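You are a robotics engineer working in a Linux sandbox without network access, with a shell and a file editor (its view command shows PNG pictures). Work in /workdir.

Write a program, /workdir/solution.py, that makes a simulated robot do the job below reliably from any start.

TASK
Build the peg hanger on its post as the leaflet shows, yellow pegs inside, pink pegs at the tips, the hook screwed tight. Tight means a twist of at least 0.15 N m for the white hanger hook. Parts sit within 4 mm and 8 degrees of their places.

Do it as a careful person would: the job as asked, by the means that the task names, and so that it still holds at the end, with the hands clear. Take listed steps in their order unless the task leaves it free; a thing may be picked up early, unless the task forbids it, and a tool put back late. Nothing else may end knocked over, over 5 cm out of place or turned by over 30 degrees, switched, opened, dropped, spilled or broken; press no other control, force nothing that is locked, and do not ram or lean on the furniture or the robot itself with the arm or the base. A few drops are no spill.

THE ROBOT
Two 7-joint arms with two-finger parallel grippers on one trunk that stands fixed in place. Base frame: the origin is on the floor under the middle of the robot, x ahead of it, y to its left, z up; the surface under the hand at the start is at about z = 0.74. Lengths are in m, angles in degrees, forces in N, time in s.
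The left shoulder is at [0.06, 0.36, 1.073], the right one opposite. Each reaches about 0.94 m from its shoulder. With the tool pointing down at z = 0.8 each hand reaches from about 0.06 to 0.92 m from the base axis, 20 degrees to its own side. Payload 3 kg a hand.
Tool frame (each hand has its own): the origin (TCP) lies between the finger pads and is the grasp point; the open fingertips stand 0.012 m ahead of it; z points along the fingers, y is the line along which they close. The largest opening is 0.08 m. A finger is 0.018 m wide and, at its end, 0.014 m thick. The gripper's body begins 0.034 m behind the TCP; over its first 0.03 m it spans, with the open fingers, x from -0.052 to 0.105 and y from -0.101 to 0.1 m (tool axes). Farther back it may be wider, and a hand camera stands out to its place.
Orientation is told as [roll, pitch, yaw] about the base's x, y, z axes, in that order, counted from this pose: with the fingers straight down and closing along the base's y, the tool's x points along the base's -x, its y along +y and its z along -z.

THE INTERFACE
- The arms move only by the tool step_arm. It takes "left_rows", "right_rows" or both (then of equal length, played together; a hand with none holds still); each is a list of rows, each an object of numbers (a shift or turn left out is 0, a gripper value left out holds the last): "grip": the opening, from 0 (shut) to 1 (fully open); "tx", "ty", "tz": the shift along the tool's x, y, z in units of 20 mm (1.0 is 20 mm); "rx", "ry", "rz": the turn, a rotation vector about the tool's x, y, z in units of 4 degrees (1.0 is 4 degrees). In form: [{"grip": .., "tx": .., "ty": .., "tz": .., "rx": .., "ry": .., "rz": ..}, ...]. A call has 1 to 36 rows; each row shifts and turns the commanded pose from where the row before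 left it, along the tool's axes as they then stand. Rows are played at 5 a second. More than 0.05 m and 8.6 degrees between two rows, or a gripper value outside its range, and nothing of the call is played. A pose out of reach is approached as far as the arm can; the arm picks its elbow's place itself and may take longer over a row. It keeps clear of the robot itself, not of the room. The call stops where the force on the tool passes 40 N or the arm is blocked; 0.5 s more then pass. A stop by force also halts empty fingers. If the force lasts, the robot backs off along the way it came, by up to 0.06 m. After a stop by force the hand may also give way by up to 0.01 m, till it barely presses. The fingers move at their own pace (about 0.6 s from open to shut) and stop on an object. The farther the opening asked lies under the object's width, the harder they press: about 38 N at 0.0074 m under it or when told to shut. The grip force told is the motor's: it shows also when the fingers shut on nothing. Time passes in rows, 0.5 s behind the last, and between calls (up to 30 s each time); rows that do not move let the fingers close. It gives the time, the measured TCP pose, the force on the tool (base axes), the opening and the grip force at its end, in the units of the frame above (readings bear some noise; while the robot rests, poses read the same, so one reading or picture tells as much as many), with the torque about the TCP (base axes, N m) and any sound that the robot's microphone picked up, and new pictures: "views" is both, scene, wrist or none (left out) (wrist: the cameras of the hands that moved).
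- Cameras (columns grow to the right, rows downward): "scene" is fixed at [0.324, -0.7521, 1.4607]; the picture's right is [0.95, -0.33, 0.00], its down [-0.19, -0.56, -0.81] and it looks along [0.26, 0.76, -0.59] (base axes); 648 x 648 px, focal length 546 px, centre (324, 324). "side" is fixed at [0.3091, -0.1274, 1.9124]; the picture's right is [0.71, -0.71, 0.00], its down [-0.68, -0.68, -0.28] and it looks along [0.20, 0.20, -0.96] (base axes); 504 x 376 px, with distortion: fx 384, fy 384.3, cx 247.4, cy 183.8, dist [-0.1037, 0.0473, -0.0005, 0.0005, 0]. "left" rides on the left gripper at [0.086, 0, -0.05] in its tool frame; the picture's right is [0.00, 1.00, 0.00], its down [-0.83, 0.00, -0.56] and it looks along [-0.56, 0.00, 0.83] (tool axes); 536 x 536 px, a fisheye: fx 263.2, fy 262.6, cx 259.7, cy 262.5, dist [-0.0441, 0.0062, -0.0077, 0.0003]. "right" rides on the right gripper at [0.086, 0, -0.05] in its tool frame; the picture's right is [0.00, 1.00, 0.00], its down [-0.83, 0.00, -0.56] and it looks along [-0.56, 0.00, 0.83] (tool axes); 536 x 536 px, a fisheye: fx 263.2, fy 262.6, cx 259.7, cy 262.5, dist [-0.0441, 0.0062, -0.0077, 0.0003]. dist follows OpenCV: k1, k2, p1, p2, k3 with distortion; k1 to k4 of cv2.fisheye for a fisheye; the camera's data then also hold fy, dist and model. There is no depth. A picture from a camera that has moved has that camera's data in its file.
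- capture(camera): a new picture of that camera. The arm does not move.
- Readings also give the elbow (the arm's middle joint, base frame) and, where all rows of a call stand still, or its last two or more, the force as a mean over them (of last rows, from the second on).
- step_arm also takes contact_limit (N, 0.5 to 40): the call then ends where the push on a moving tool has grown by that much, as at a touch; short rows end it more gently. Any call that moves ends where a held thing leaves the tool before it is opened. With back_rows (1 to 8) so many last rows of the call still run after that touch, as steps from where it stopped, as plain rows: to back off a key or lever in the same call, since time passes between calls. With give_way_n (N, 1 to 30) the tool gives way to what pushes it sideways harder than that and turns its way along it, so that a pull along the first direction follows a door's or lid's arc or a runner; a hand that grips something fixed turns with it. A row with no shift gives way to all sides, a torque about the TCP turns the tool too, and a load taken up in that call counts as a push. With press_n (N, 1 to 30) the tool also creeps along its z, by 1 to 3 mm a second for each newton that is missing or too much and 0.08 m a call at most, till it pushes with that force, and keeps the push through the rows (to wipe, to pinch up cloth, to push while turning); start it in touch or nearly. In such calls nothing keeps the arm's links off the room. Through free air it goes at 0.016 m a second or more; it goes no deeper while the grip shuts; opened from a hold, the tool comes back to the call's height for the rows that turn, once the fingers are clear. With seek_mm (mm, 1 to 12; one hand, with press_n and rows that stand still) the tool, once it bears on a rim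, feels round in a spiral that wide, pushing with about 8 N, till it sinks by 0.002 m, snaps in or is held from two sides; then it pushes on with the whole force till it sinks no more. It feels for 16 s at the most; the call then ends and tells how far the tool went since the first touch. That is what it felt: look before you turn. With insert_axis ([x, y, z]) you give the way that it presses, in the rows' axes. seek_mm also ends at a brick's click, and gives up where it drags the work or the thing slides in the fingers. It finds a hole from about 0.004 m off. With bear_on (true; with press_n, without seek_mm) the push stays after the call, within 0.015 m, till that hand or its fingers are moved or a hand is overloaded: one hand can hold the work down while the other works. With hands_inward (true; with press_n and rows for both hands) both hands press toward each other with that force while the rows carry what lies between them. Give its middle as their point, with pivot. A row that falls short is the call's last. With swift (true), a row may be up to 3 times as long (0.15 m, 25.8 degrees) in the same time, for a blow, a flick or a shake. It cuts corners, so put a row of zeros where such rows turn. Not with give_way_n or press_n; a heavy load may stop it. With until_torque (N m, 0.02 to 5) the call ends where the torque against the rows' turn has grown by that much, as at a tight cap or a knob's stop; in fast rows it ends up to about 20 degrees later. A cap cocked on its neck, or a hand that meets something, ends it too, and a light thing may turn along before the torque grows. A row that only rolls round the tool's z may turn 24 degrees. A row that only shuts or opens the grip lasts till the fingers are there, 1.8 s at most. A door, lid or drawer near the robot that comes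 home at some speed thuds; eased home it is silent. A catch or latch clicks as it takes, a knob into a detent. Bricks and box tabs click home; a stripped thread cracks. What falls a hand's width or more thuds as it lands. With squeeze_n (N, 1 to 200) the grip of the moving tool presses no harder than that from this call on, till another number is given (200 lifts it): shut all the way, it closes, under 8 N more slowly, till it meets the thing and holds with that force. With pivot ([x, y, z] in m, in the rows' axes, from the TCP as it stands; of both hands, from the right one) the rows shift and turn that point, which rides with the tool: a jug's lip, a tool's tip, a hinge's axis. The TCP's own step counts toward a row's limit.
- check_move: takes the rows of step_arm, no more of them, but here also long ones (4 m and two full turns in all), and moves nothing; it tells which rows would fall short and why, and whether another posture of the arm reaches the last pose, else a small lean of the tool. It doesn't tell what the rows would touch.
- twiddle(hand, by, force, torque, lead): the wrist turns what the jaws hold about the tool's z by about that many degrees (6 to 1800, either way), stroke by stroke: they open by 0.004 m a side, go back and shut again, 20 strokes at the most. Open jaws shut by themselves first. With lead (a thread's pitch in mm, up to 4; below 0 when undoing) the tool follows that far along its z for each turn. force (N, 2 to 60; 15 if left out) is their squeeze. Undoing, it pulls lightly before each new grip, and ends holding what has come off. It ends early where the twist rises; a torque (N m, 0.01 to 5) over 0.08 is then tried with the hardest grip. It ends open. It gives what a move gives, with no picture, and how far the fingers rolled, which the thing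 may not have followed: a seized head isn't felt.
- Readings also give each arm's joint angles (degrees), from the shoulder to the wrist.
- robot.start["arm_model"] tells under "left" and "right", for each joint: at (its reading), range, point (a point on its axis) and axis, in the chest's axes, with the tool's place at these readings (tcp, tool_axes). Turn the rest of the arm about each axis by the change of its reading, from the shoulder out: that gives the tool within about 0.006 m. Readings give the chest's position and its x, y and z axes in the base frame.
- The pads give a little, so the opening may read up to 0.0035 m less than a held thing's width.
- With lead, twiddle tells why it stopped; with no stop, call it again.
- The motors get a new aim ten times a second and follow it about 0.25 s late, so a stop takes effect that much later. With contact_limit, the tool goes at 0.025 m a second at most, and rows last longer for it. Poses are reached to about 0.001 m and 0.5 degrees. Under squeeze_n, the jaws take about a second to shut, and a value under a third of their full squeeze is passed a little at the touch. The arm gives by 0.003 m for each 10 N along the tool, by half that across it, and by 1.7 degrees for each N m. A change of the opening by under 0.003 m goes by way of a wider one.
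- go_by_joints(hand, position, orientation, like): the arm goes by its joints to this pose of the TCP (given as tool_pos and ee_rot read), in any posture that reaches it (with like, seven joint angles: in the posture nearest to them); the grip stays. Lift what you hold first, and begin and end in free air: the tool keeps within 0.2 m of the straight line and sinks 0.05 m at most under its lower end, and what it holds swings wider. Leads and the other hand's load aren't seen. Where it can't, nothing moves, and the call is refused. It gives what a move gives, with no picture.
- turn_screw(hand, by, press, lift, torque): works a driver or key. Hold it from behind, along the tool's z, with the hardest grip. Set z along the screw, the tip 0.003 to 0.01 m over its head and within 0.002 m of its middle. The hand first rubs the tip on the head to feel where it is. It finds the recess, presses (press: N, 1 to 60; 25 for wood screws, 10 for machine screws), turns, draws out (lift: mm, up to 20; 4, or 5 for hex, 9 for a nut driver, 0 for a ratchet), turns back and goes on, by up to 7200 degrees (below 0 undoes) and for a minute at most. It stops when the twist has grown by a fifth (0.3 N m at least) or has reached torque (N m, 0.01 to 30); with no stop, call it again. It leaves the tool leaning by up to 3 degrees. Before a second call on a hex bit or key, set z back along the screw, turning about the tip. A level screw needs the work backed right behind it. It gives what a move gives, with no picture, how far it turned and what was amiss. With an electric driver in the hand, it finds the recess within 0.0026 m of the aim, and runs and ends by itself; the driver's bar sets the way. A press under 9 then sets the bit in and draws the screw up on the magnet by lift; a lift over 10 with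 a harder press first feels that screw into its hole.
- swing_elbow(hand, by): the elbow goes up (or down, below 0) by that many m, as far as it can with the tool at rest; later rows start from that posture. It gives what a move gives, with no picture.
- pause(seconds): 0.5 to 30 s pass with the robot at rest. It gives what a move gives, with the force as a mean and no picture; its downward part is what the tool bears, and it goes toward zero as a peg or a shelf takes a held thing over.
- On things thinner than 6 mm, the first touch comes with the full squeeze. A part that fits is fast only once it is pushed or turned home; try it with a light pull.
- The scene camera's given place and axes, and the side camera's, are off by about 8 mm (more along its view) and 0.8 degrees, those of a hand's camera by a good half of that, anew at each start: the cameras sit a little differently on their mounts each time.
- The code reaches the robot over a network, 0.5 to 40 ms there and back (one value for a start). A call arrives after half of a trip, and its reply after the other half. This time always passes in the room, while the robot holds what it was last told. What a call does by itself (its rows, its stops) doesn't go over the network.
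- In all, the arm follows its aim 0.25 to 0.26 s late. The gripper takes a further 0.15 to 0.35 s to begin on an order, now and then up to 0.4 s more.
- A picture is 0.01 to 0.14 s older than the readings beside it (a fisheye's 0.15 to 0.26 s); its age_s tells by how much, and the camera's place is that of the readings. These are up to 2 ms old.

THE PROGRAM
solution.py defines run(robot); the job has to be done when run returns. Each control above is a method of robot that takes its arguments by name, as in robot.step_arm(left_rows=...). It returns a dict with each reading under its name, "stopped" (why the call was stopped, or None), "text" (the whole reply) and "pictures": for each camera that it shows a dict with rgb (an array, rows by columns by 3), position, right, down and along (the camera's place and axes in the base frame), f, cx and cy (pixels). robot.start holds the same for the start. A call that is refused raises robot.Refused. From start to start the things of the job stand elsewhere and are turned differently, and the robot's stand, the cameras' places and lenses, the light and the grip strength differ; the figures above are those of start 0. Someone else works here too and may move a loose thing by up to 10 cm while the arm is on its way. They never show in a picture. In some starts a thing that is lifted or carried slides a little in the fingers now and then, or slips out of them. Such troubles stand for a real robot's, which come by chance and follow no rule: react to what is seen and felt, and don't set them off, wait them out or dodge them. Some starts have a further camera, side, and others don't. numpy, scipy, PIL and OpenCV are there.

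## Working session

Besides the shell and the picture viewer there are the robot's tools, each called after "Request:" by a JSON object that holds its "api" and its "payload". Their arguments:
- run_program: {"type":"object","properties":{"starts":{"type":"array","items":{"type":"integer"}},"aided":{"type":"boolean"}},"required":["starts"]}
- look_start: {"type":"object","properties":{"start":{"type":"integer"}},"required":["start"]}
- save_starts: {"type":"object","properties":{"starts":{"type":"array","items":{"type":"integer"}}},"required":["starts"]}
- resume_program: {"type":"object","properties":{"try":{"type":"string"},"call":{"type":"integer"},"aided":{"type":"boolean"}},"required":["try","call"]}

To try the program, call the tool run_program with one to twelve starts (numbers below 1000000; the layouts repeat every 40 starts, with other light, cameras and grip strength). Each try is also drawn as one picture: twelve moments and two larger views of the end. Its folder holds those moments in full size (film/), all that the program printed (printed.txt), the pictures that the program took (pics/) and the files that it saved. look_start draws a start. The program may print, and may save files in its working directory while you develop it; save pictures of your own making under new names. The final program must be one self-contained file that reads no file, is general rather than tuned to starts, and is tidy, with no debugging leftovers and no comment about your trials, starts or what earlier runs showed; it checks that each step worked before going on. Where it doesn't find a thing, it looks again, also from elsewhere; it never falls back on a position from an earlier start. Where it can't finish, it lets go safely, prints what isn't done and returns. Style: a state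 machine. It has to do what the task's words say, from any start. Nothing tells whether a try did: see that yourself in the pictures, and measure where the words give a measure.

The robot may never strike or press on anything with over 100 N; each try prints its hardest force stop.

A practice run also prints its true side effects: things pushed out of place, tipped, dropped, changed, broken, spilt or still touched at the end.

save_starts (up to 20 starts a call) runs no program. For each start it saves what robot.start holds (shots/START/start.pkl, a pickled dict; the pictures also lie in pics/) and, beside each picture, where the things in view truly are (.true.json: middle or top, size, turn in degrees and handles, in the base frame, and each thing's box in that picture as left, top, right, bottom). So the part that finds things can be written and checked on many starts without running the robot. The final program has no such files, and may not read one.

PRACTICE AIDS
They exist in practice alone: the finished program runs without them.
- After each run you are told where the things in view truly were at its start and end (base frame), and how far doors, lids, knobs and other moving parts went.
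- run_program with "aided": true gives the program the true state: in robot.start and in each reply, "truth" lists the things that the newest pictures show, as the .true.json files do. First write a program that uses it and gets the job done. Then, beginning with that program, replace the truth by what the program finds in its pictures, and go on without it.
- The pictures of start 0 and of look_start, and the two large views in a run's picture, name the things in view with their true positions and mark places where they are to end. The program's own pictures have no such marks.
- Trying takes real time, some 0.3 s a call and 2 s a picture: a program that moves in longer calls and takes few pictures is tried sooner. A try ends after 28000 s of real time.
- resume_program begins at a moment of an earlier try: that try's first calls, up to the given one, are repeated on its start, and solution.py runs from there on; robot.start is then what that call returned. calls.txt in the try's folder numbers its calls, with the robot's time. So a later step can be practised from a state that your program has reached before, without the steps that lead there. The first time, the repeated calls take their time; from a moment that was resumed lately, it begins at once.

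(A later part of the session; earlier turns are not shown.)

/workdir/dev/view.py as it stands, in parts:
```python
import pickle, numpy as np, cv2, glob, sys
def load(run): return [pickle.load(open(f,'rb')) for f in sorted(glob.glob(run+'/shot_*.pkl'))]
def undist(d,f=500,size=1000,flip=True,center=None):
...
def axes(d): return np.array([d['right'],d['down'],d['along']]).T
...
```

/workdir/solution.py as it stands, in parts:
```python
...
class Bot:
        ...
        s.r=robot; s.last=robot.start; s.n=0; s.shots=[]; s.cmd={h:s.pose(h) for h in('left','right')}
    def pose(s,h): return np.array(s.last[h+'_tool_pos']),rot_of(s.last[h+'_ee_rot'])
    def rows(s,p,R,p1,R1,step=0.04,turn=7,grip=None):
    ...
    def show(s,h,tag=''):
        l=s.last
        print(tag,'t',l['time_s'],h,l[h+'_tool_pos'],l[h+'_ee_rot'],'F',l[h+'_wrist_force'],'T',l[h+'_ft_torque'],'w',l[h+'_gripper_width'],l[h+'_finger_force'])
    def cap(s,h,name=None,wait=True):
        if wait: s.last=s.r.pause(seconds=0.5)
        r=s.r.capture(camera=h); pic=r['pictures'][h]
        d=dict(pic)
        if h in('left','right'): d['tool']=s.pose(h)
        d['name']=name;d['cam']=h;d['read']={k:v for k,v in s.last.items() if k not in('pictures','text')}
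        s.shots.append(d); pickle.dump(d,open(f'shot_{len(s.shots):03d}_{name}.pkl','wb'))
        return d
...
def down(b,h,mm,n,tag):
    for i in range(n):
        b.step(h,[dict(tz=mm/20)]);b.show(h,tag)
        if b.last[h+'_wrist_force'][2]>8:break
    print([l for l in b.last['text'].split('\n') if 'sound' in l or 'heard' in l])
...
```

View /workdir/dev/a.png

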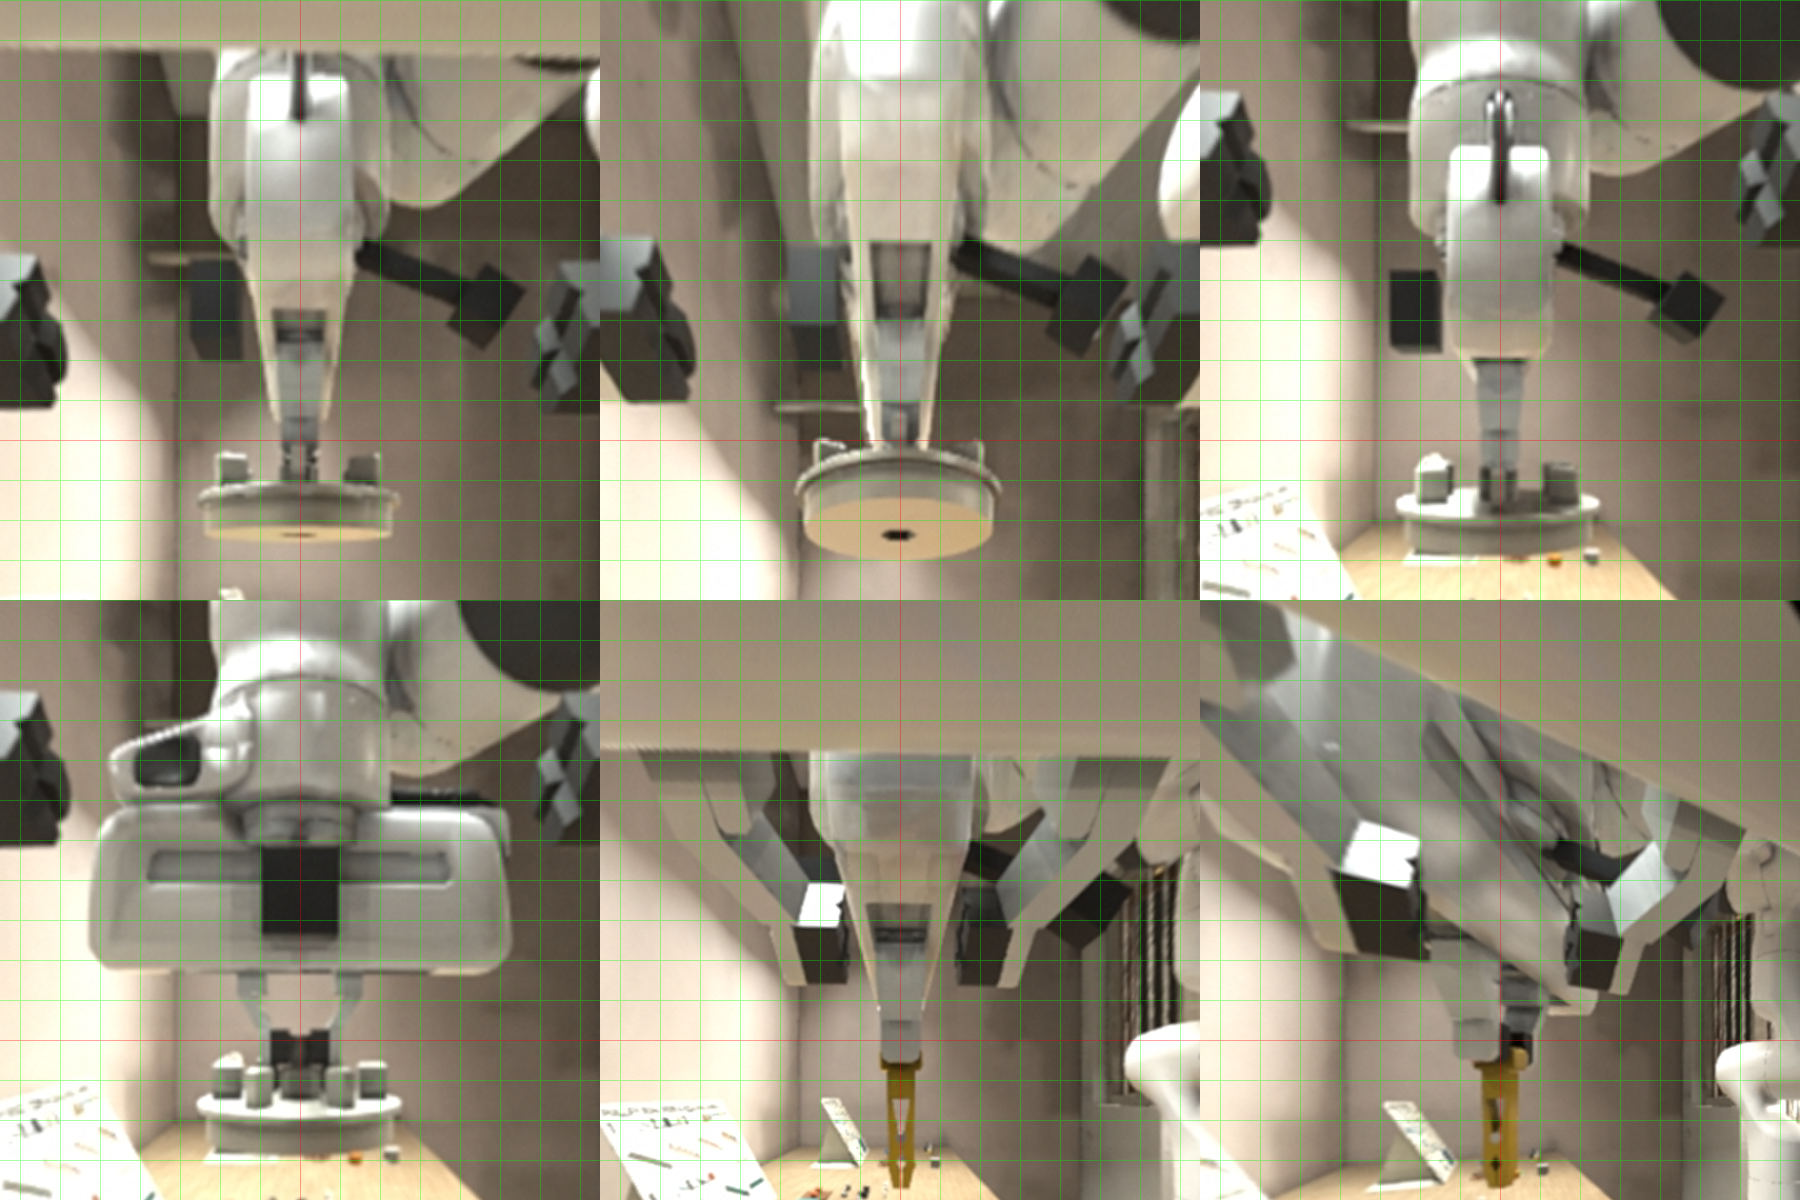

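```bash
mkdir -p /workdir/src && cd /workdir && cat > src/10_basics.py <<'E'
"""Builds the peg hanger on its post: hub, six arms, hook, yellow pegs, pink pegs.

The hand cameras are calibrated on the post and find every part by fitting its outline.
A state machine (class Job) then takes one part at a time from where it lies to its seat.
Lengths are in metres and angles in degrees; shapes are drawn in millimetres.
"""
import itertools

import cv2
import numpy as np
from scipy.ndimage import gaussian_filter1d
from scipy.spatial.transform import Rotation

MM = 0.001
TABLE = 0.74
EYE = np.eye(4)
DOWN = np.diag([-1.0, 1.0, -1.0, 1.0])


class Setback(Exception):
    """A step did not work; the job goes on from a fresh look."""


# ---------------------------------------------------------------- poses (4 x 4 matrices)

def shift(x=0.0, y=0.0, z=0.0):
    pose = np.eye(4)
    pose[:3, 3] = x, y, z
    return pose


def turn(x=0.0, y=0.0, z=0.0):
    """The turn by a rotation vector."""
    pose = np.eye(4)
    pose[:3, :3] = cv2.Rodrigues(np.radians([x, y, z]))[0]
    return pose


def inverse(pose):
    back = np.eye(4)
    back[:3, :3] = pose[:3, :3].T
    back[:3, 3] = -pose[:3, 3] @ pose[:3, :3]
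    return back


def carried(pose, points):
    return np.asarray(points) @ pose[:3, :3].T + pose[:3, 3]


def spot(pose):
    return pose[:3, 3]


def rotation_of(pose):
    return Rotation.from_matrix(pose[:3, :3]).as_rotvec(degrees=True)


def yaw_of(pose):
    return np.degrees(np.arctan2(pose[1, 0], pose[0, 0]))


def lean_of(pose):
    return np.degrees(np.arccos(np.clip(pose[2, 2], -1, 1)))


def raised(pose, height):
    return shift(z=height) @ pose


def nudged(pose, by):
    """The pose after a shift (mm) and a turn in its own axes."""
    return pose @ shift(*np.multiply(by[:3], MM)) @ turn(*by[3:6])


def apart(one, other):
    """The distance and the angle between two poses."""
    step = inverse(one) @ other
    return norm(spot(step)), norm(rotation_of(step))


def norm(vectors):
    return np.linalg.norm(vectors, axis=-1)


def unit(vectors):
    return vectors / (norm(vectors)[..., None] + 1e-12)


def wrapped(angle, period=360.0):
    return (angle + period / 2) % period - period / 2
E
cat > src/20_shapes.py <<'E'


# ---------------------------------------------------------------- shapes

class Shape:
    """A thing as convex solids, with the edges that a camera can see of it."""

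    def __init__(self, name, colour, period=360):
        self.name, self.colour, self.period = name, colour, period
        self.edges = np.zeros((0, 7))
        self.cloud = np.zeros((0, 3))
        self.solids, self.corners = [], []

    def line(self, start, end, radius=0.0):
        """Samples of a straight edge or, with a radius, of the axis of a rod."""
        start, end = np.array(start, float), np.array(end, float)
        length = norm(end - start)
        count = int(np.clip(length / 3, 1, 24))
        margin = min(1.5, length / 4)
        along = margin + (np.arange(count) + 0.5) / count * (length - 2 * margin)
        way = unit(end - start)
        self.samples(start + along[:, None] * way, np.tile(way, (count, 1)), radius)

    def samples(self, points, ways, radius=0.0):
        rows = np.c_[points * MM, ways, np.full(len(points), radius * MM)]
        self.edges = np.r_[self.edges, rows]

    def rim(self, outline, z):
        for start, end in zip(outline, np.roll(outline, 1, 0)):
            self.line([*start, z], [*end, z])

    def solid(self, outline, bottom, top, at=EYE):
        """An upright prism over a counterclockwise outline."""
        sides = np.roll(outline, -1, 0) - outline
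        flat = unit(np.c_[sides[:, 1], -sides[:, 0], np.zeros(len(sides))])
        normals = np.r_[flat, [[0, 0, 1], [0, 0, -1]]] @ at[:3, :3].T
        depths = np.r_[(flat[:, :2] * outline).sum(1), top, -bottom] * MM + normals @ spot(at)
        self.solids.append((normals, depths))
        self.corners.append(carried(at, stacked(outline, [bottom, top]) * MM))
        ring = np.concatenate([np.linspace(start, start + side, int(norm(side) // 7) + 1, False)
                               for start, side in zip(outline, sides)])
        middle = outline.mean(0)
        scales = np.linspace(0, 1, int(norm(outline - middle).min() // 9) + 1, False)[1:]
        lid = [middle[None]] + [middle + (ring[::2] - middle) * scale for scale in scales]
        levels = np.linspace(bottom, top, int((top - bottom) // 12) + 2)
        points = np.r_[stacked(ring, levels), stacked(np.concatenate(lid), [top])]
        self.cloud = np.r_[self.cloud, carried(at, points * MM)]

    def prism(self, outline, bottom, top):
        self.rim(outline, bottom)
        self.rim(outline, top)
        for corner in outline:
            self.line([*corner, bottom], [*corner, top])
        self.solid(outline, bottom, top)

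    def cylinder(self, radius, bottom, top):
        circle = polygon(radius, int(12 + 1.2 * radius))
        ways = unit(np.c_[-circle[:, 1], circle[:, 0], np.zeros(len(circle))])
        for z in (bottom, top):
            self.samples(stacked(circle, [z]), ways)
        if top - bottom > 6:
            self.line([0, 0, bottom], [0, 0, top], radius)
        self.solid(polygon(radius, 32 if radius > 20 else 12), bottom, top)

    def wire(self, path, radius):
        """A round wire along a path of (x, z) points."""
        for (x0, z0), (x1, z1) in zip(path, path[1:]):
            self.line([x0, 0, z0], [x1, 0, z1], radius)
            at = shift(x0 * MM, 0, z0 * MM) @ turn(y=np.degrees(np.arctan2(x1 - x0, z1 - z0)))
            self.solid(polygon(0.9 * radius, 6), 0, np.hypot(x1 - x0, z1 - z0), at)

    def outline(self, eye):
        """Edge points and their directions, as seen from an eye in the shape's frame."""
        points, ways, radii = self.edges[:, :3], self.edges[:, 3:6], self.edges[:, 6:]
        rods = radii[:, 0] > 0
        across = np.cross(ways[rods], eye - points[rods])
        sine = np.minimum(radii[rods] / norm(across)[:, None], 0.9)
        side = radii[rods] * np.sqrt(1 - sine ** 2) * unit(across)
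        front = points[rods] + radii[rods] * sine * np.cross(unit(across), ways[rods])
        return (np.r_[points[~rods], front + side, front - side],
                np.r_[ways[~rods], ways[rods], ways[rods]])

    def hides(self, points, eye, skin=0.0):
        """Which points the solids, grown by a skin, hide from the eye."""
        hidden = np.zeros(len(points), bool)
        rays = eye - points
        for normals, depths in self.solids:
            rate = rays @ normals.T
            where = (depths + skin - points @ normals.T) / np.where(abs(rate) < 1e-12, 1e-12, rate)
            leaves = np.where(rate > -1e-12, where, 1).min(1)
            enters = np.where(rate > -1e-12, 0, where).max(1)
            hidden |= np.maximum(enters, 0) < np.minimum(leaves, 1)
        return hidden

    def boxes(self):
        """The solids' bounding boxes, as lowest and highest corners."""
        return np.array([[corners.min(0), corners.max(0)] for corners in self.corners])


def polygon(radius, count):
    angles = np.arange(count) * 2 * np.pi / count
    return radius * np.c_[np.cos(angles), np.sin(angles)]


def oblong(length, width, x=0.0, y=0.0):
    return np.array([[-1, -1], [1, -1], [1, 1], [-1, 1]]) * [length / 2, width / 2] + [x, y]


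def stacked(outline, levels):
    return np.concatenate([np.c_[outline, np.full(len(outline), z)] for z in levels])


def post_shape():
    shape = Shape("post", "grey", 90)
    shape.prism(oblong(100, 100), 0, 5)
    shape.cylinder(14, 5, 73.6)
    shape.cylinder(46.8, 73.6, 77.6)
    shape.prism(polygon(9.25, 6), 77.6, 88)
    return shape


def hub_shape():
    shape = Shape("hub", "white", 60)
    shape.cylinder(46, 0, 14)
    shape.cylinder(50, 14, 18)
    shape.cylinder(10, 18, 34)
    shape.cylinder(5.7, 34, 50)
    for angle in range(0, 360, 60):
        shape.prism(oblong(14, 6, 36) @ turn(z=angle)[:2, :2].T, 18, 34.5)
    return shape


def arm_shape():
    """The origin is under the socket; x runs to the tip."""
    shape = Shape("arm", "blue")
    shape.prism(oblong(21, 16, 0.1), 0, 20)
    shape.prism(oblong(111.4, 16, 66.3), 0, 9.8)
    shape.rim(oblong(14.5, 6.5), 20)
    for x in SLOTS.values():
        shape.rim(oblong(14.8, 9.7, x), 9.8)
    return shape


def hook_shape():
    shape = Shape("hook", "white")
    shape.cylinder(45, 0, 4.4)
    shape.cylinder(15, 4.4, 24.3)
    arc = np.radians(np.linspace(-15, 235, 21))
    shape.wire(np.c_[20.7 * np.cos(arc), RING + 20.7 * np.sin(arc)], 4.35)
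    shape.wire([[0, 24.3], [0, 38]], 4.35)
    return shape


def peg_shape(colour):
    """The origin is under the head; the shank points down."""
    shape = Shape(colour + " peg", colour, 180)
    shape.prism(oblong(21, 14), 0, 10)
    shape.prism(oblong(13, 8.5), -49, 0)
    shape.prism(oblong(9, 8.5), -59, -49)
    return shape


def rack_shape():
    shape = Shape("rack", "brown", 180)
    shape.prism(oblong(184, 150), 0, RACK_TOP)
    return shape


SLOTS = {"yellow": 60.1, "pink": 108.2}
RING = 69.7
RACK_TOP = 63.0
POST, HUB, ARM, HOOK, RACK = post_shape(), hub_shape(), arm_shape(), hook_shape(), rack_shape()
PEGS = {colour: peg_shape(colour) for colour in SLOTS}


class Part:
    """A thing where it is believed to be; seat names its place once it is built in."""

    def __init__(self, shape, pose):
        self.shape, self.pose, self.seat = shape, pose, None

    def points(self):
        return carried(self.pose, self.shape.cloud)

    def hides(self, points, eye, skin):
        back = inverse(self.pose)
        return self.shape.hides(carried(back, points), carried(back, eye), skin)
E
python - <<'E'
import json,glob,collections
c=collections.Counter()
for f in glob.glob('/workdir/shots/*/pics/*.true.json'):
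    for t in json.load(open(f))['things']: c[(t['name'],tuple(t['size']),tuple(t['foot_top_z']),t['tilt'])]+=1
for k,v in c.items(): print(k,v)
import pickle
print({k:round(v,2) for k,v in pickle.load(open('/workdir/dev/p0.pkl','rb')).items()})
E
```

```text
('white hanger hub', (0.1, 0.1, 0.05), (0.74, 0.79), 0) 80
('blue hanger arm', (0.132, 0.016, 0.02), (0.74, 0.76), 0) 400
('yellow hanger peg', (0.021, 0.014, 0.069), (0.744, 0.813), 0) 400
('pink hanger peg', (0.021, 0.014, 0.069), (0.744, 0.813), 0) 400
{'Z': 740, 'pX': np.float64(659.92), 'pY': np.float64(149.99), 'pA': np.float64(-0.18), 'pw': np.float64(100.27), 'ph': 5, 'cr': 14, 'dz': np.float64(77.57), 'dt': np.float64(4.21), 'dr': np.float64(46.75), 'hr': np.float64(9.26), 'ha': np.float64(0.76), 'hz': np.float64(87.87), 'aX': np.float64(546.47), 'aY': np.float64(272.0), 'aA': np.float64(-156.87), 'al': np.float64(132.63), 'bl': np.float64(20.92), 'aw': np.float64(16.03), 'ah': np.float64(9.56), 'bw': np.float64(15.77), 'bh': np.float64(19.67), 's0': np.float64(10.39), 's0l': np.float64(14.43), 's0w': np.float64(6.41), 's1': np.float64(70.74), 's2': np.float64(118.83), 'sl': np.float64(14.73), 'sw': np.float64(9.63), 'hX': np.float64(776.98), 'hY': np.float64(-142.38), 'hA': np.float64(110.76), 'Hr': np.float64(49.82), 'Hz': np.float64(18.3), 'Ht': 4, 'Br': np.float64(9.85), 'Bz': np.float64(34.01), 'Sr': np.float64(5.57), 'Sz': np.float64(49.73), 'Tr': np.float64(36.02), 'Tl': np.float64(13.8), 'Tw': np.float64(5.85), 'Tz': np.float64(35.14), 'kX': np.float64(838.74), 'kY': np.float64(-294.7), 'kA': np.float64(-1.88), 'Kr': np.float64(44.9), 'Kz': np.float64(4.42), 'Nr': np.float64(14.92), 'Nz': np.float64(24.3), 'Rx': np.float64(0.26), 'Rr': np.float64(20.65), 'Rz': np.float64(69.7), 'Rw': np.float64(4.36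), 'lx': np.float64(0.03), 'ly': np.float64(1.9), 'lz': np.float64(2.15), 'la': np.float64(-0.62), 'lb': np.float64(0.54), 'lc': np.float64(0.33), 'rx': np.float64(3.5), 'ry': np.float64(3.71), 'rz': np.float64(4.96), 'ra': np.float64(-0.03), 'rb': np.float64(-0.26), 'rc': np.float64(0.31)}
```

```bash
cd /workdir && cat > src/30_vision.py <<'E'


# ---------------------------------------------------------------- pictures

MOUNT = shift(0.086, 0, -0.05) @ turn(y=-34.25) @ turn(z=90)


def gripper_shape(width):
    """The fingers and the body of a gripper, in the tool's frame."""
    shape = Shape("gripper", None)
    shape.solid(oblong(46, 206), -60, -34)
    for side in (-1, 1):
        for inner, outer, back, front in ((0, 14, -6, 12), (2, 20, -14, -6), (6, 26, -34, -14)):
            middle = side * (width / MM + inner + outer) / 2
            shape.solid(oblong(19 if front > 0 else 22, outer - inner, 0, middle), back, front)
    return shape


def ramp(value, middle, half):
    return np.clip((value - middle) / half, -1, 1)


class View:
    """A picture of a hand camera, with the hand as it then stood."""

    def __init__(self, picture, hand):
        self.lens = {key: picture[key] for key in ("f", "fy", "cx", "cy", "dist")}
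        self.image = picture["rgb"].astype(np.float32)
        self.hand, self.tool = hand, hand.pose
        self.gripper = Part(gripper_shape(hand.width), hand.pose)
        logs = np.log(cv2.GaussianBlur(self.image, (0, 0), 0.7) + 6)
        self.tone = np.dstack([logs[..., 1], logs[..., 0] - logs[..., 1], logs[..., 2] - logs[..., 1]])
        self.wood = self.table_tone()

    @property
    def camera(self):
        return self.tool @ self.hand.mount

    def project(self, points, camera=None):
        local = carried(inverse(self.camera if camera is None else camera), points)
        off_axis = norm(local[..., :2]) + 1e-12
        angle = np.minimum(np.arctan2(off_axis, local[..., 2]), 1.4)
        bent = angle * np.polyval([*self.lens["dist"][::-1], 1], angle ** 2)
        return (local[..., :2] * (bent / off_axis)[..., None] * [self.lens["f"], self.lens["fy"]]
                + [self.lens["cx"], self.lens["cy"]])

    def shows(self, points, camera=None):
        """Which points lie in the picture and are not behind the gripper."""
        camera = self.camera if camera is None else camera
        inside = norm(self.project(points, camera) - [self.lens["cx"], self.lens["cy"]]) < 0.95 * self.lens["f"]
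        inside[inside] = ~self.gripper.hides(points[inside], spot(camera), 1.2 * MM)
        return inside

    def table_tone(self):
        """Brightness, redness and blueness of the wood that the picture shows."""
        points = np.mgrid[0.34:0.9:0.015, -0.45:0.5:0.015, TABLE:TABLE:1j].reshape(3, -1).T
        points = points[self.shows(points)]
        points = points[np.argsort(norm(points - spot(self.camera)))[:1200]]
        tones = sample(self.tone, self.project(points)[None])[0]
        if self.hand.wood is None:
            return np.median(tones, 0)
        alike = tones[norm(tones[:, 1:] - self.hand.wood[1:]) < 0.12]
        return np.median(alike, 0) if len(alike) > 60 else self.hand.wood

    def likeness(self, colour, pixels):
        """From -1 to 1: how much these pixels have the colour."""
        light, red, blue = np.moveaxis(sample(self.tone, pixels) - self.wood, -1, 0)
        tests = {
            "blue": [ramp(blue - red, 0.72, 0.2), ramp(-red, 0.2, 0.1)],
            "grey": [ramp(blue - red, 0.33, 0.12), ramp(red - blue, -0.9, 0.15), ramp(-light, 0.05, 0.15)],
            "white": [ramp(light + 0.7 * (blue - red), 0.3, 0.2), ramp(red - blue, -0.65, 0.15),
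                      ramp(blue - red, 0.02, 0.08)],
            "yellow": [ramp(-blue - 0.7 * red, 0.3, 0.15)],
            "pink": [ramp(blue + red, 0.45, 0.15), ramp(red, 0.1, 0.1), ramp(blue, 0.15, 0.1)],
            "brown": [ramp(np.maximum(red, -blue - 0.15), 0.1, 0.07)],
        }
        return np.min(tests[colour], 0)

    def edges_near(self, pixels, normals, radius):
        """For each pixel, the offset along its normal to the best edge and that edge's strength."""
        steps = np.arange(-radius - 2, radius + 2.01, 0.5)
        lines = pixels[:, None] + steps[:, None] * normals[:, None]
        along = normals[:, None, ::-1] * [1, -1]
        profile = sum(sample(self.image, lines + k * along, cv2.INTER_CUBIC) for k in (-1, 0, 1)) / 3
        slope = 2 * norm(gaussian_filter1d(profile, 1.2, axis=1, order=1))
        inner, reach = slope[:, 1:-1], steps[1:-1] / radius
        peaks = (inner > slope[:, 2:]) & (inner >= slope[:, :-2]) & (abs(reach) <= 1)
        merit = peaks * np.sqrt(inner) * np.exp(-reach ** 2)
        best, rows = merit.argmax(1) + 1, np.arange(len(pixels))
        before, top, after = (slope[rows, best + k] for k in (-1, 0, 1))
        offsets = steps[best] + 0.25 * (before - after) / np.minimum(before - 2 * top + after, -1e-6)
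        return offsets, top * peaks.any(1)


def sample(image, pixels, how=cv2.INTER_LINEAR):
    return cv2.remap(image, np.ascontiguousarray(pixels, np.float32), None, how)


# ---------------------------------------------------------------- fitting outlines

COARSE = (8, 5, 3, 2, 1.5, 1.5)
FINE = (4, 2.5, 1.5, 1.5)


def align(shape, views, locate, spreads, radii, others=()):
    """Fits a shape's edges to the views.

    locate(values, view) gives the camera's and the shape's pose; spreads tells how far
    each value may stray from zero. Returns the values and the share of edges that match.
    """
    spreads = np.array(spreads, float)
    free = np.flatnonzero(spreads)
    values, prior = np.zeros(len(spreads)), np.diag(spreads[free] ** -2)
    for radius in radii:
        terms = [edge_terms(shape, view, locate, values, free, radius, others) for view in views]
        slopes, offsets, weights = (np.concatenate(column) for column in zip(*terms))
        if np.count_nonzero(weights) < 8:
            return values, 0.0
        step = np.zeros(len(free))
        for _ in range(8):
            misses = offsets - slopes @ step
            trust = weights / (1 + (misses / max(radius / 4, 0.35)) ** 2)
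            step = np.linalg.solve(slopes.T @ (slopes * trust[:, None]) + prior,
                                   slopes.T @ (trust * offsets) - prior @ values[free])
        values[free] += step
    return values, np.sum((weights > 0) & (abs(misses) < 0.7)) / (len(weights) + 4)


def edge_terms(shape, view, locate, values, free, radius, others):
    camera, pose = locate(values, view)
    eye = carried(inverse(pose), spot(camera))
    points, ways = shape.outline(eye)
    seen = ~shape.hides(points, eye, -0.15 * MM) & view.shows(carried(pose, points), camera)
    for other in others:
        seen[seen] = ~other.hides(carried(pose, points[seen]), spot(camera), 0.0)
    if not seen.any():
        return np.zeros((0, len(free))), np.zeros(0), np.zeros(0)
    points, ways = points[seen], ways[seen]
    pixels = view.project(carried(pose, points), camera)
    normals = unit(view.project(carried(pose, points + 1e-4 * ways), camera) - pixels)[:, ::-1] * [-1, 1]
    offsets, strengths = view.edges_near(pixels, normals, radius)
    slopes = []
    for probe in 0.01 * np.eye(len(values))[free]:
        camera, pose = locate(values + probe, view)
        slopes.append(((view.project(carried(pose, points), camera) - pixels) * normals).sum(1) / 0.01)
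    return np.transpose(slopes), offsets, (strengths > 4) * np.minimum(strengths / 20, 1)


def fit(shape, pose, views, spreads, radii=COARSE, others=(), axes=None):
    """The pose at which the shape matches the views best, and how well it does.

    The spreads (mm and degrees) count along the given axes, else along the shape's own.
    """
    axes = pose if axes is None else axes
    relative = inverse(axes) @ pose
    values, match = align(shape, views, lambda values, view: (view.camera, nudged(axes, values) @ relative),
                          spreads, radii, others)
    return nudged(axes, values) @ relative, match


def upright_at(pose):
    return shift(*spot(pose))
E
cat > dev/build.py <<'E'
import glob,sys,re
def source(dev=True):
    t=''.join(open(f).read() for f in sorted(glob.glob('/workdir/src/*.py')))
    if not dev: t=''.join(l for l in t.splitlines(True) if not l.rstrip().endswith('#DEV'))
    return t
if __name__=='__main__':
    if sys.argv[1]=='final': t=source(False)
    else: t=source(True)+open('/workdir/dev/harness.py').read()+(open(sys.argv[1]).read() if sys.argv[1]!='dev' else '')
    open('/workdir/solution.py','w').write(t); compile(t,'solution.py','exec'); print(len(t.splitlines()),'lines')
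E
cat > dev/lib.py <<'E'
import sys,pickle,glob,json,time,types
sys.path.insert(0,'/workdir/dev')
import build
for _f in sorted(glob.glob('/workdir/src/*.py')): exec(compile(open(_f).read(),_f,'exec'))
def rpy_pose(p,rpy):
    T=shift(*p);T[:3,:3]=Rotation.from_euler('xyz',rpy,degrees=True).as_matrix();return T@DOWN
def fake(pic,read,h,mount=None,wood=None):
    hand=types.SimpleNamespace(pose=rpy_pose(read[h+'_tool_pos'],read[h+'_ee_rot']),width=read[h+'_gripper_width'],mount=MOUNT if mount is None else mount,wood=wood,side=h)
    return View(pic,hand)
def start_views(k):
    s=pickle.load(open(f'/workdir/shots/{k}/start.pkl','rb'))
    return {h:fake(s['pictures'][h],s,h) for h in('left','right')}
def truth(k):
    out={}
    for f in glob.glob(f'/workdir/shots/{k}/pics/*.true.json'):
        for t in json.load(open(f))['things']: out[(t['name'],tuple(t['centre']))]=t
    return list(out.values())
def true_part(t):
    T=shift(*t['centre'])@turn(z=t['yaw']);n=t['name']
    if 'hub' in n: return Part(HUB,T@shift(z=-.025))
    if 'arm' in n: return Part(ARM,T@shift(-.0558,0,-.01))
    return Part(PEGS[n.split()[0]],T@shift(z=.0245))
def old_views(run):
    p=pickle.load(open('/workdir/dev/p0.pkl','rb'));out=[]
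    for f in sorted(glob.glob(run+'/shot_*.pkl')):
        d=pickle.load(open(f,'rb'));h=d['cam']
        v=fake(d,d['read'],h,nudged(MOUNT,[p[h[0]+k] for k in 'xyzabc']));v.name=d['name'];out.append(v)
    return out
def overlay(view,shape,pose,size=440,pad=14,others=(),text=''):
    eye=carried(inverse(pose),spot(view.camera));P,T=shape.outline(eye);W=carried(pose,P)
    ok=~shape.hides(P,eye,-.15*MM)&view.shows(W)
    for o in others: ok&=~o.hides(W,spot(view.camera),0.)
    allp=view.project(W);uv=allp[ok];b=uv if len(uv) else allp
    c=(b.min(0)+b.max(0))/2;r=(b.max(0)-b.min(0)).max()/2+pad;k=size/2/r
    A=np.array([[-k,0,size/2+k*c[0]],[0,-k,size/2+k*c[1]]]);im=cv2.warpAffine(view.image[:,:,::-1].astype(np.uint8),A,(size,size),flags=cv2.INTER_CUBIC)
    for q in uv: cv2.circle(im,tuple(int(v) for v in (A[:,:2]@q+A[:,2])*16),18,(0,0,255) if shape.colour!='pink' else (0,255,0),-1,cv2.LINE_AA,4)
    cv2.putText(im,text,(4,16),0,.5,(0,0,0),3);cv2.putText(im,text,(4,16),0,.5,(0,255,0),1)
    return im
def grid(ims,n,f='/workdir/dev/a.png'):
    ims=list(ims)
    while len(ims)%n: ims.append(0*ims[0])
    cv2.imwrite(f,np.vstack([np.hstack(ims[i:i+n]) for i in range(0,len(ims),n)]))
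def say(T): return f'{(spot(T)*1000).round(1)} {Rotation.from_matrix(T[:3,:3]).as_euler("ZYX",degrees=True).round(1)}'
E
cat > dev/t1.py <<'E'
from lib import *
A=old_views('/workdir/runs/005_start0');B=old_views('/workdir/runs/007_start0');C=old_views('/workdir/runs/008_start0')
ims=[]
def go(v,shape,T,sp,axes=None,others=(),radii=COARSE):
    t=time.time();P,m=fit(shape,T,[v],sp,radii,others,axes);print(v.name,shape.name,say(P),'rel',say(inverse(v.tool)@P),round(m,2),round(time.time()-t,3));ims.append(overlay(v,shape,P,others=others,text=f'{v.name} {m:.2f}'));return P
go(A[1],POST,shift(.662,.151,.74),[5,5,0,0,0,2])
go(A[20],HUB,shift(.779,-.141,.74)@turn(z=108),[5,5,0,0,0,5])
go(A[27],HOOK,shift(.837,-.293,.74)@turn(z=5),[5,5,0,0,0,10])
go(B[3],ARM,shift(.546,.272,.74)@turn(z=-157)@shift(-.0558),[5,5,0,0,0,3])
H=[4,.5,4,1,6,1]
v=B[0];go(v,HUB,v.tool@shift(z=.0485)@DOWN@turn(z=30),[4,.5,4,2,6,10],v.tool)
v=B[4];go(v,ARM,v.tool@shift(-.025,0,.0135)@DOWN@turn(z=180),H,v.tool)
v=B[12];go(v,HOOK,v.tool@shift(0,0,.0847)@DOWN,[4,.5,4,4,6,2],v.tool)
for i in(4,5,8): v=C[i];P=go(v,PEGS['yellow'],v.tool@shift(0,0,.013)@DOWN,H,v.tool)
hub=Part(HUB,shift(.66,.15,.8177)@turn(z=30));hook=Part(HOOK,shift(.66,.15,.8557))
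go(C[8],ARM,hub.pose@turn(z=180)@shift(.036,0,.018),[1,1,1,1,2,3],others=[hook,Part(PEGS['yellow'],P)])
go(C[3],PEGS['yellow'],shift(.565,-.149,.803)@turn(z=-86),[3,3,0,0,0,4],others=[Part(RACK,shift(.585,-.1,.74)@turn(z=4))])
go(C[3],RACK,shift(.585,-.1,.74)@turn(z=4),[5,5,0,0,0,3])
grid(ims,4)
E
cd dev && python t1.py
```

```text
post post [659.8 150.  740. ] [-0.1  0.   0. ] rel [  0.   -0.5 135. ] [-179.9    0.  -180. ] 0.76 0.036
hub hub [ 777.5 -142.4  740. ] [110.7   0.    0. ] rel [ 0.2  0.3 75.6] [ 69.3   0.  180. ] 0.67 0.118
hook hook [ 838.8 -294.6  740. ] [-1.4  0.   0. ] rel [-40.7   1.1 129.2] [-178.4    0.2 -180. ] 0.77 0.077
armnear arm [597.2 293.6 740. ] [-156.9    0.     0. ] rel [-23.8   0.4  43.3] [-1.0e-01 -2.0e-01 -1.8e+02] 0.87 0.047
hubover hub [660.6 150.9 831.5] [90.  -0.6  0.4] rel [-0.4  0.3 47.7] [ 150.     0.5 -179.6] 0.67 0.101
armover arm [628.6 131.9 855.8] [-1.498e+02  2.000e-01 -1.000e-01] rel [-24.7  -0.1  13.5] [ -0.2  -0.2 180. ] 0.71 0.056
hookover hook [659.5 149.7 870.3] [149.3  -0.2   0.3] rel [ 0.1  0.1 85.5] [-1.792e+02 -1.000e-01 -1.799e+02] 0.68 0.064
peg yellow peg [ 564.9 -146.7  885. ] [94.3  0.8  0.4] rel [-2.4 -0.2 14.8] [ 179.8   -0.9 -179.6] 0.8 0.064
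peg yellow peg [ 502.5  -48.2 1032.6] [ 0.1  1.1 -0.6] rel [-2.3  0.1 16.1] [179.6  -0.9 179.7] 0.84 0.036
pegover yellow peg [576.6 101.6 897.2] [30.   5.1  0.8] rel [ 0.5 -0.1 14.1] [ 180.    -4.9 -179.4] 0.66 0.055
pegover arm [629.  130.9 834.9] [-148.4    5.5    0.2] rel [-59.7  -1.   76.2] [  -1.7   -5.6 -179.6] 0.65 0.075
rack yellow peg [ 565.3 -149.2  803. ] [-86.3   0.    0. ] rel [ 0.4 -1.1 97.5] [-1.000e-01  0.000e+00 -1.798e+02] 0.72 0.038
rack rack [585.3 -97.9 740. ] [3.6 0.  0. ] rel [-49.5 -24.5 160.4] [-90.    0.2 180. ] 0.48 0.045
```

View /workdir/dev/a.png

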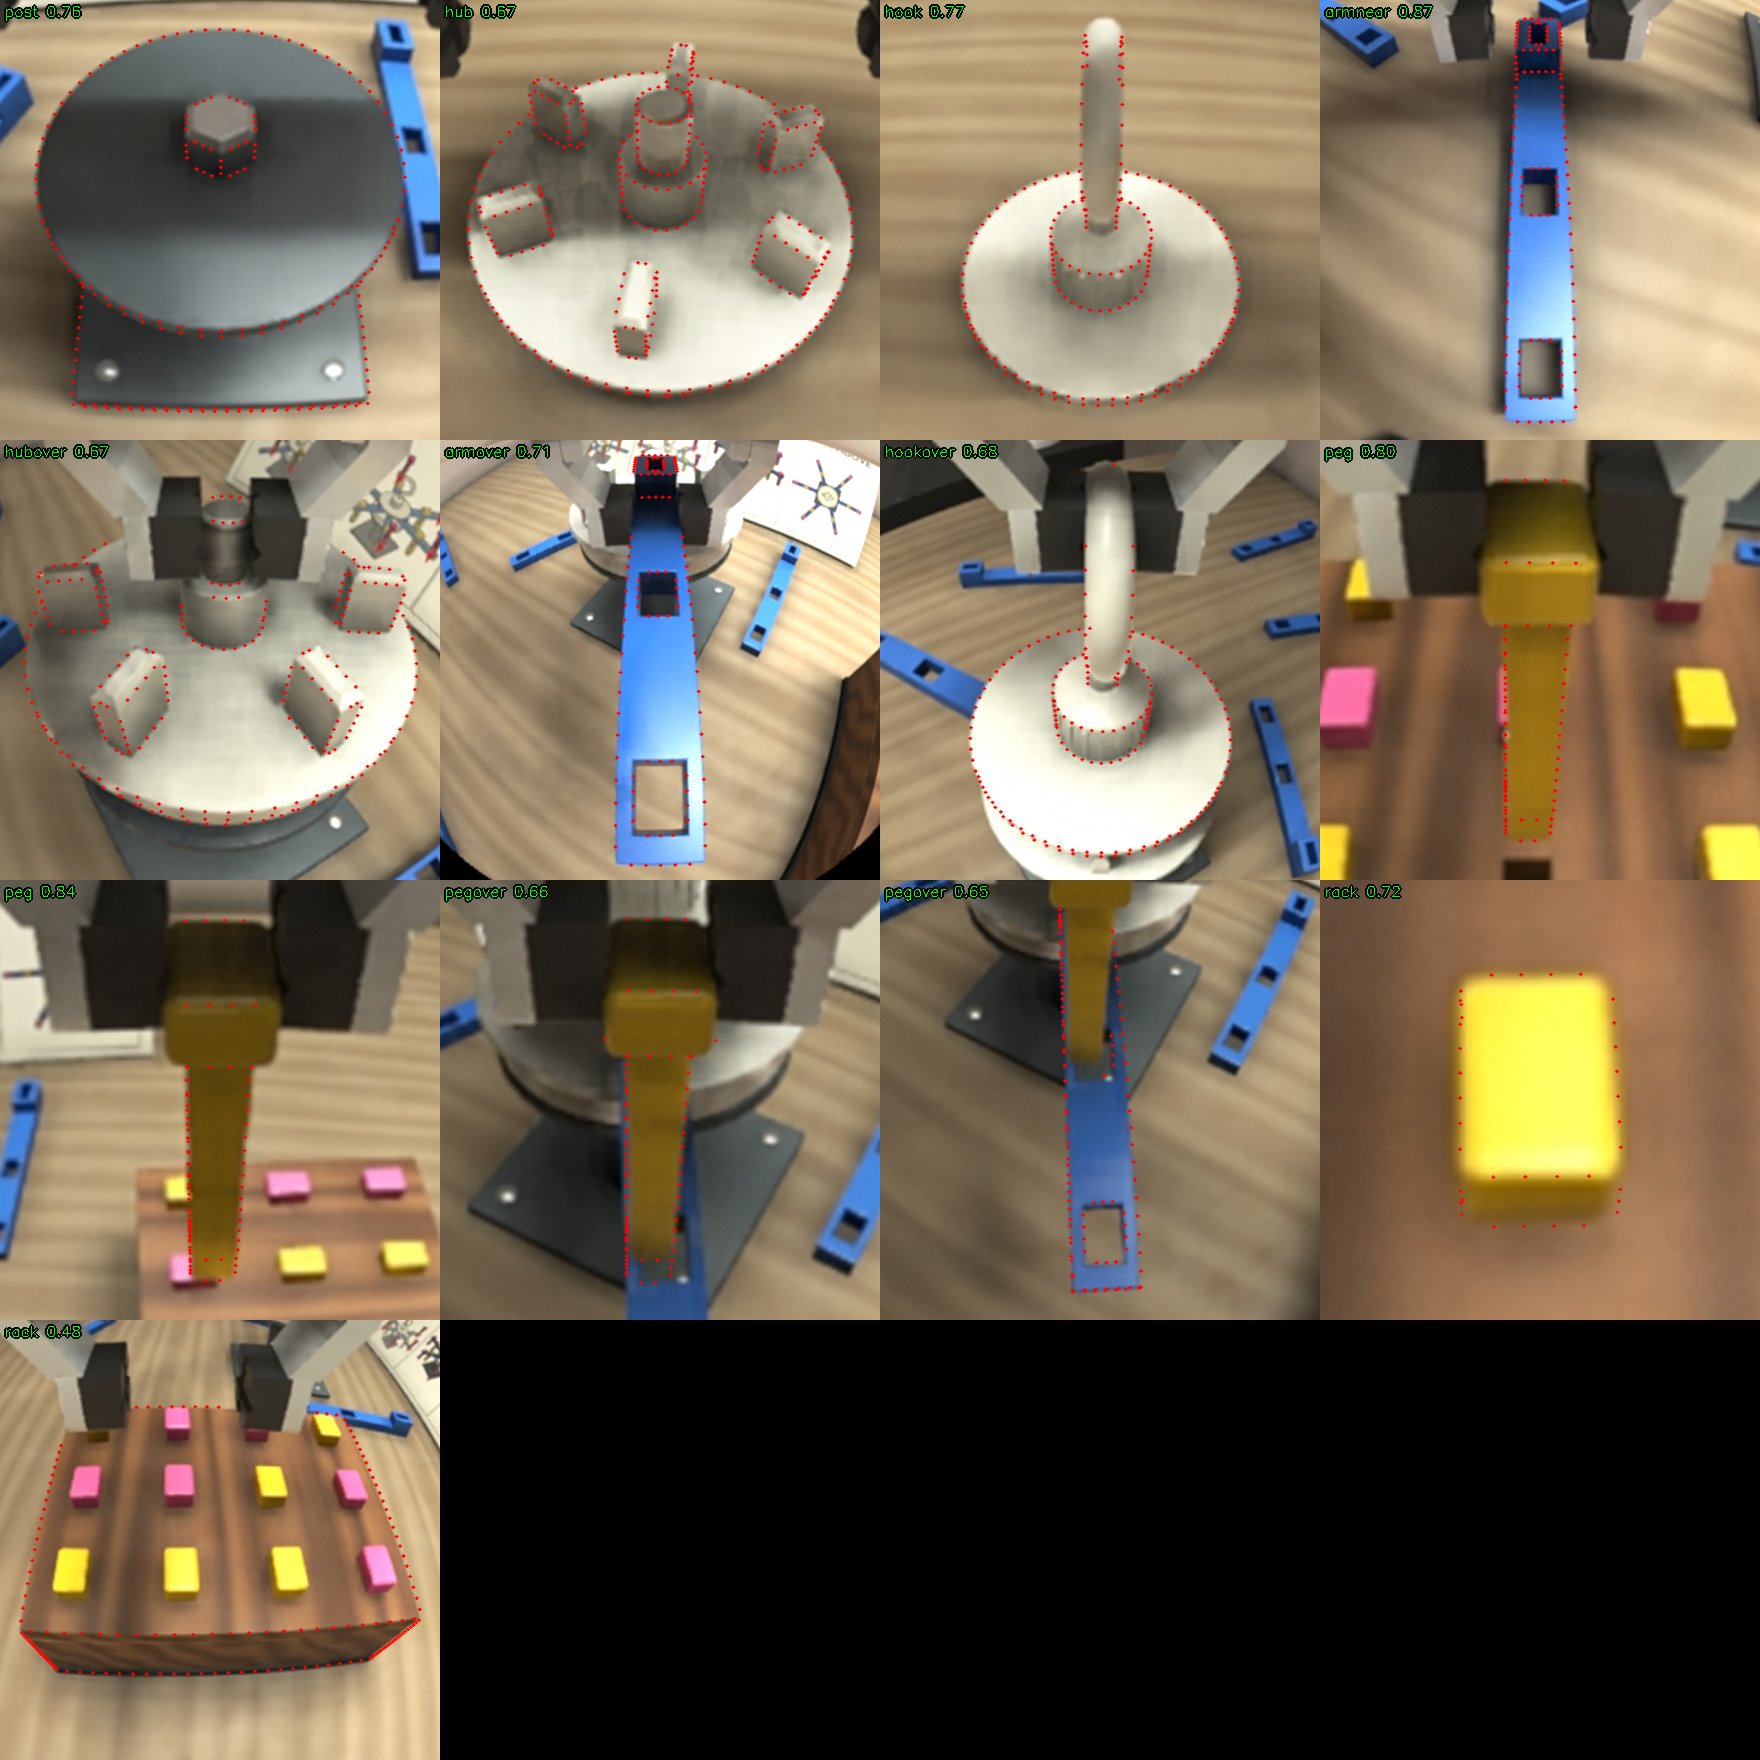

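```bash
cd /workdir/dev && cat > t2.py <<'E'
from lib import *
C=old_views('/workdir/runs/008_start0')
ims=[]
for i,plane in((6,'y'),(7,'y'),(4,'x'),(5,'x'),(8,'x')):
    d=pickle.load(open(sorted(glob.glob('/workdir/runs/008_start0/shot_*.pkl'))[i],'rb'));r=d['read']
    T=rpy_pose(r['right_tool_pos'],r['right_ee_rot']);v=C[i]
    a=np.arange(-18,18,.1)/1000;b=np.arange(-5,85,.1)/1000
    Q=np.zeros((len(b),len(a),3));Q[...,2]=b[:,None]
    if plane=='y': Q[...,0]=a[None];Q[...,1]=.00425
    else: Q[...,1]=a[None];Q[...,0]=.005
    im=np.clip(sample(v.image,v.project(carried(T,Q)),cv2.INTER_CUBIC)*1.25,0,255)[:,:,::-1].astype(np.uint8).copy();g=im.copy()
    for k in range(0,900,50): g[k]=(0,255,0)
    for k in range(30,360,50): g[:,k]=(0,255,0)
    g[50]=(0,0,255);g[:,180]=(0,0,255);ims.append(cv2.addWeighted(im,.7,g,.3,0))
grid(ims,5)
E
python t2.py
```

```text
(no output)
```

View /workdir/dev/a.png

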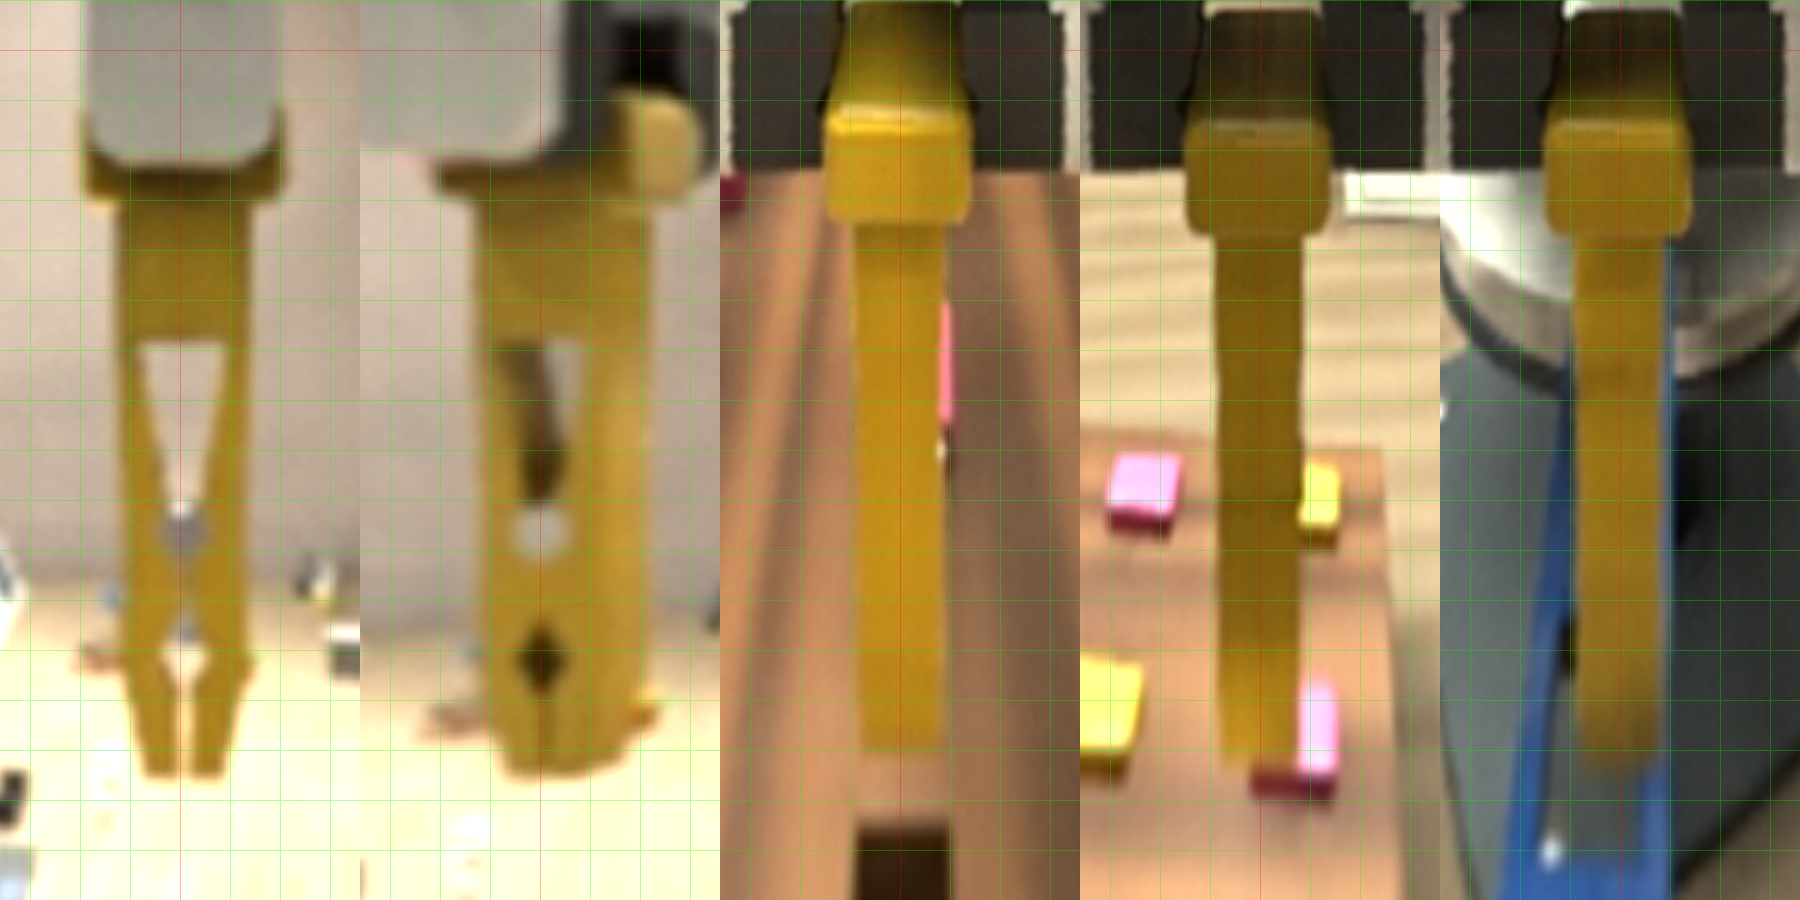

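```bash
cd /workdir && python - <<'E'
import re
f='src/20_shapes.py';t=open(f).read()
t=t.replace('''    def __init__(self, name, colour, period=360):
        self.name, self.colour, self.period = name, colour, period
''','''    def __init__(self, name, colour, period=360, spacing=3.0):
        self.name, self.colour, self.period, self.spacing = name, colour, period, spacing
''')
t=t.replace("count = int(np.clip(length / 3, 1, 24))","count = int(np.clip(length / self.spacing, 1, 20))")
t=t.replace('''    shape = Shape(colour + " peg", colour, 180)
    shape.prism(oblong(21, 14), 0, 10)
    shape.prism(oblong(13, 8.5), -49, 0)
    shape.prism(oblong(9, 8.5), -59, -49)
''','''    shape = Shape(colour + " peg", colour, 180, 1.5)
    shape.prism(oblong(20.2, 14), 0.4, 9.6)
    shape.solid(oblong(12, 8.5), -47, 0.4)
    shape.solid(oblong(8, 8.5), -58.5, -47)
    shape.rim(oblong(8, 8.5), -58.5)
    for x, y in oblong(2, 8.5):
        shape.line([6.75 * x, y, 0], [6 * x, y, -47])
        shape.line([6 * x, y, -47], [4 * x, y, -58.5])
''')
t=t.replace('shape = Shape("arm", "blue")','shape = Shape("arm", "blue", spacing=2.0)')
open(f,'w').write(t)
E
cd dev && cat > t3.py <<'E'
from lib import *
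x=np.arange(1.1,0.3,-0.003);y=np.arange(0.65,-0.55,-0.003)
P=np.stack([x[:,None]+0*y,y+0*x[:,None],0*x[:,None]+0*y+0.74],-1)
ims=[]
for k in map(int,sys.argv[1:]):
    for h,v in start_views(k).items():
        if (h=='left')!=(k%2==0): continue
        uv=v.project(P);ok=v.shows(P.reshape(-1,3)).reshape(P.shape[:2])
        im=sample(v.image,uv)[:,:,::-1].astype(np.uint8)*ok[...,None];ims.append(im)
        L={c:(v.likeness(c,uv)+1)/2*ok for c in('blue','grey','white','yellow','pink','brown')}
        ims.append((np.dstack([L['blue'],L['grey'],L['brown']])*255).astype(np.uint8))
        ims.append((np.dstack([L['white'],L['yellow'],L['pink']])*255).astype(np.uint8))
        t=sample(v.tone,uv)-v.wood
        ims.append((np.clip(128+np.dstack([t[...,2]*250,t[...,0]*120,t[...,1]*350]),0,255)*ok[...,None]).astype(np.uint8))
        print(k,h,v.wood.round(2))
grid(ims,4)
E
python t3.py 0 1 2 3 5 6 7
```

```text
0 left [ 5.15  0.11 -0.21]
1 right [ 4.93  0.1  -0.16]
2 left [ 4.64  0.11 -0.16]
3 right [ 4.95  0.15 -0.29]
5 right [ 5.02  0.15 -0.21]
6 left [ 4.69  0.16 -0.23]
7 right [ 4.8   0.18 -0.27]
```

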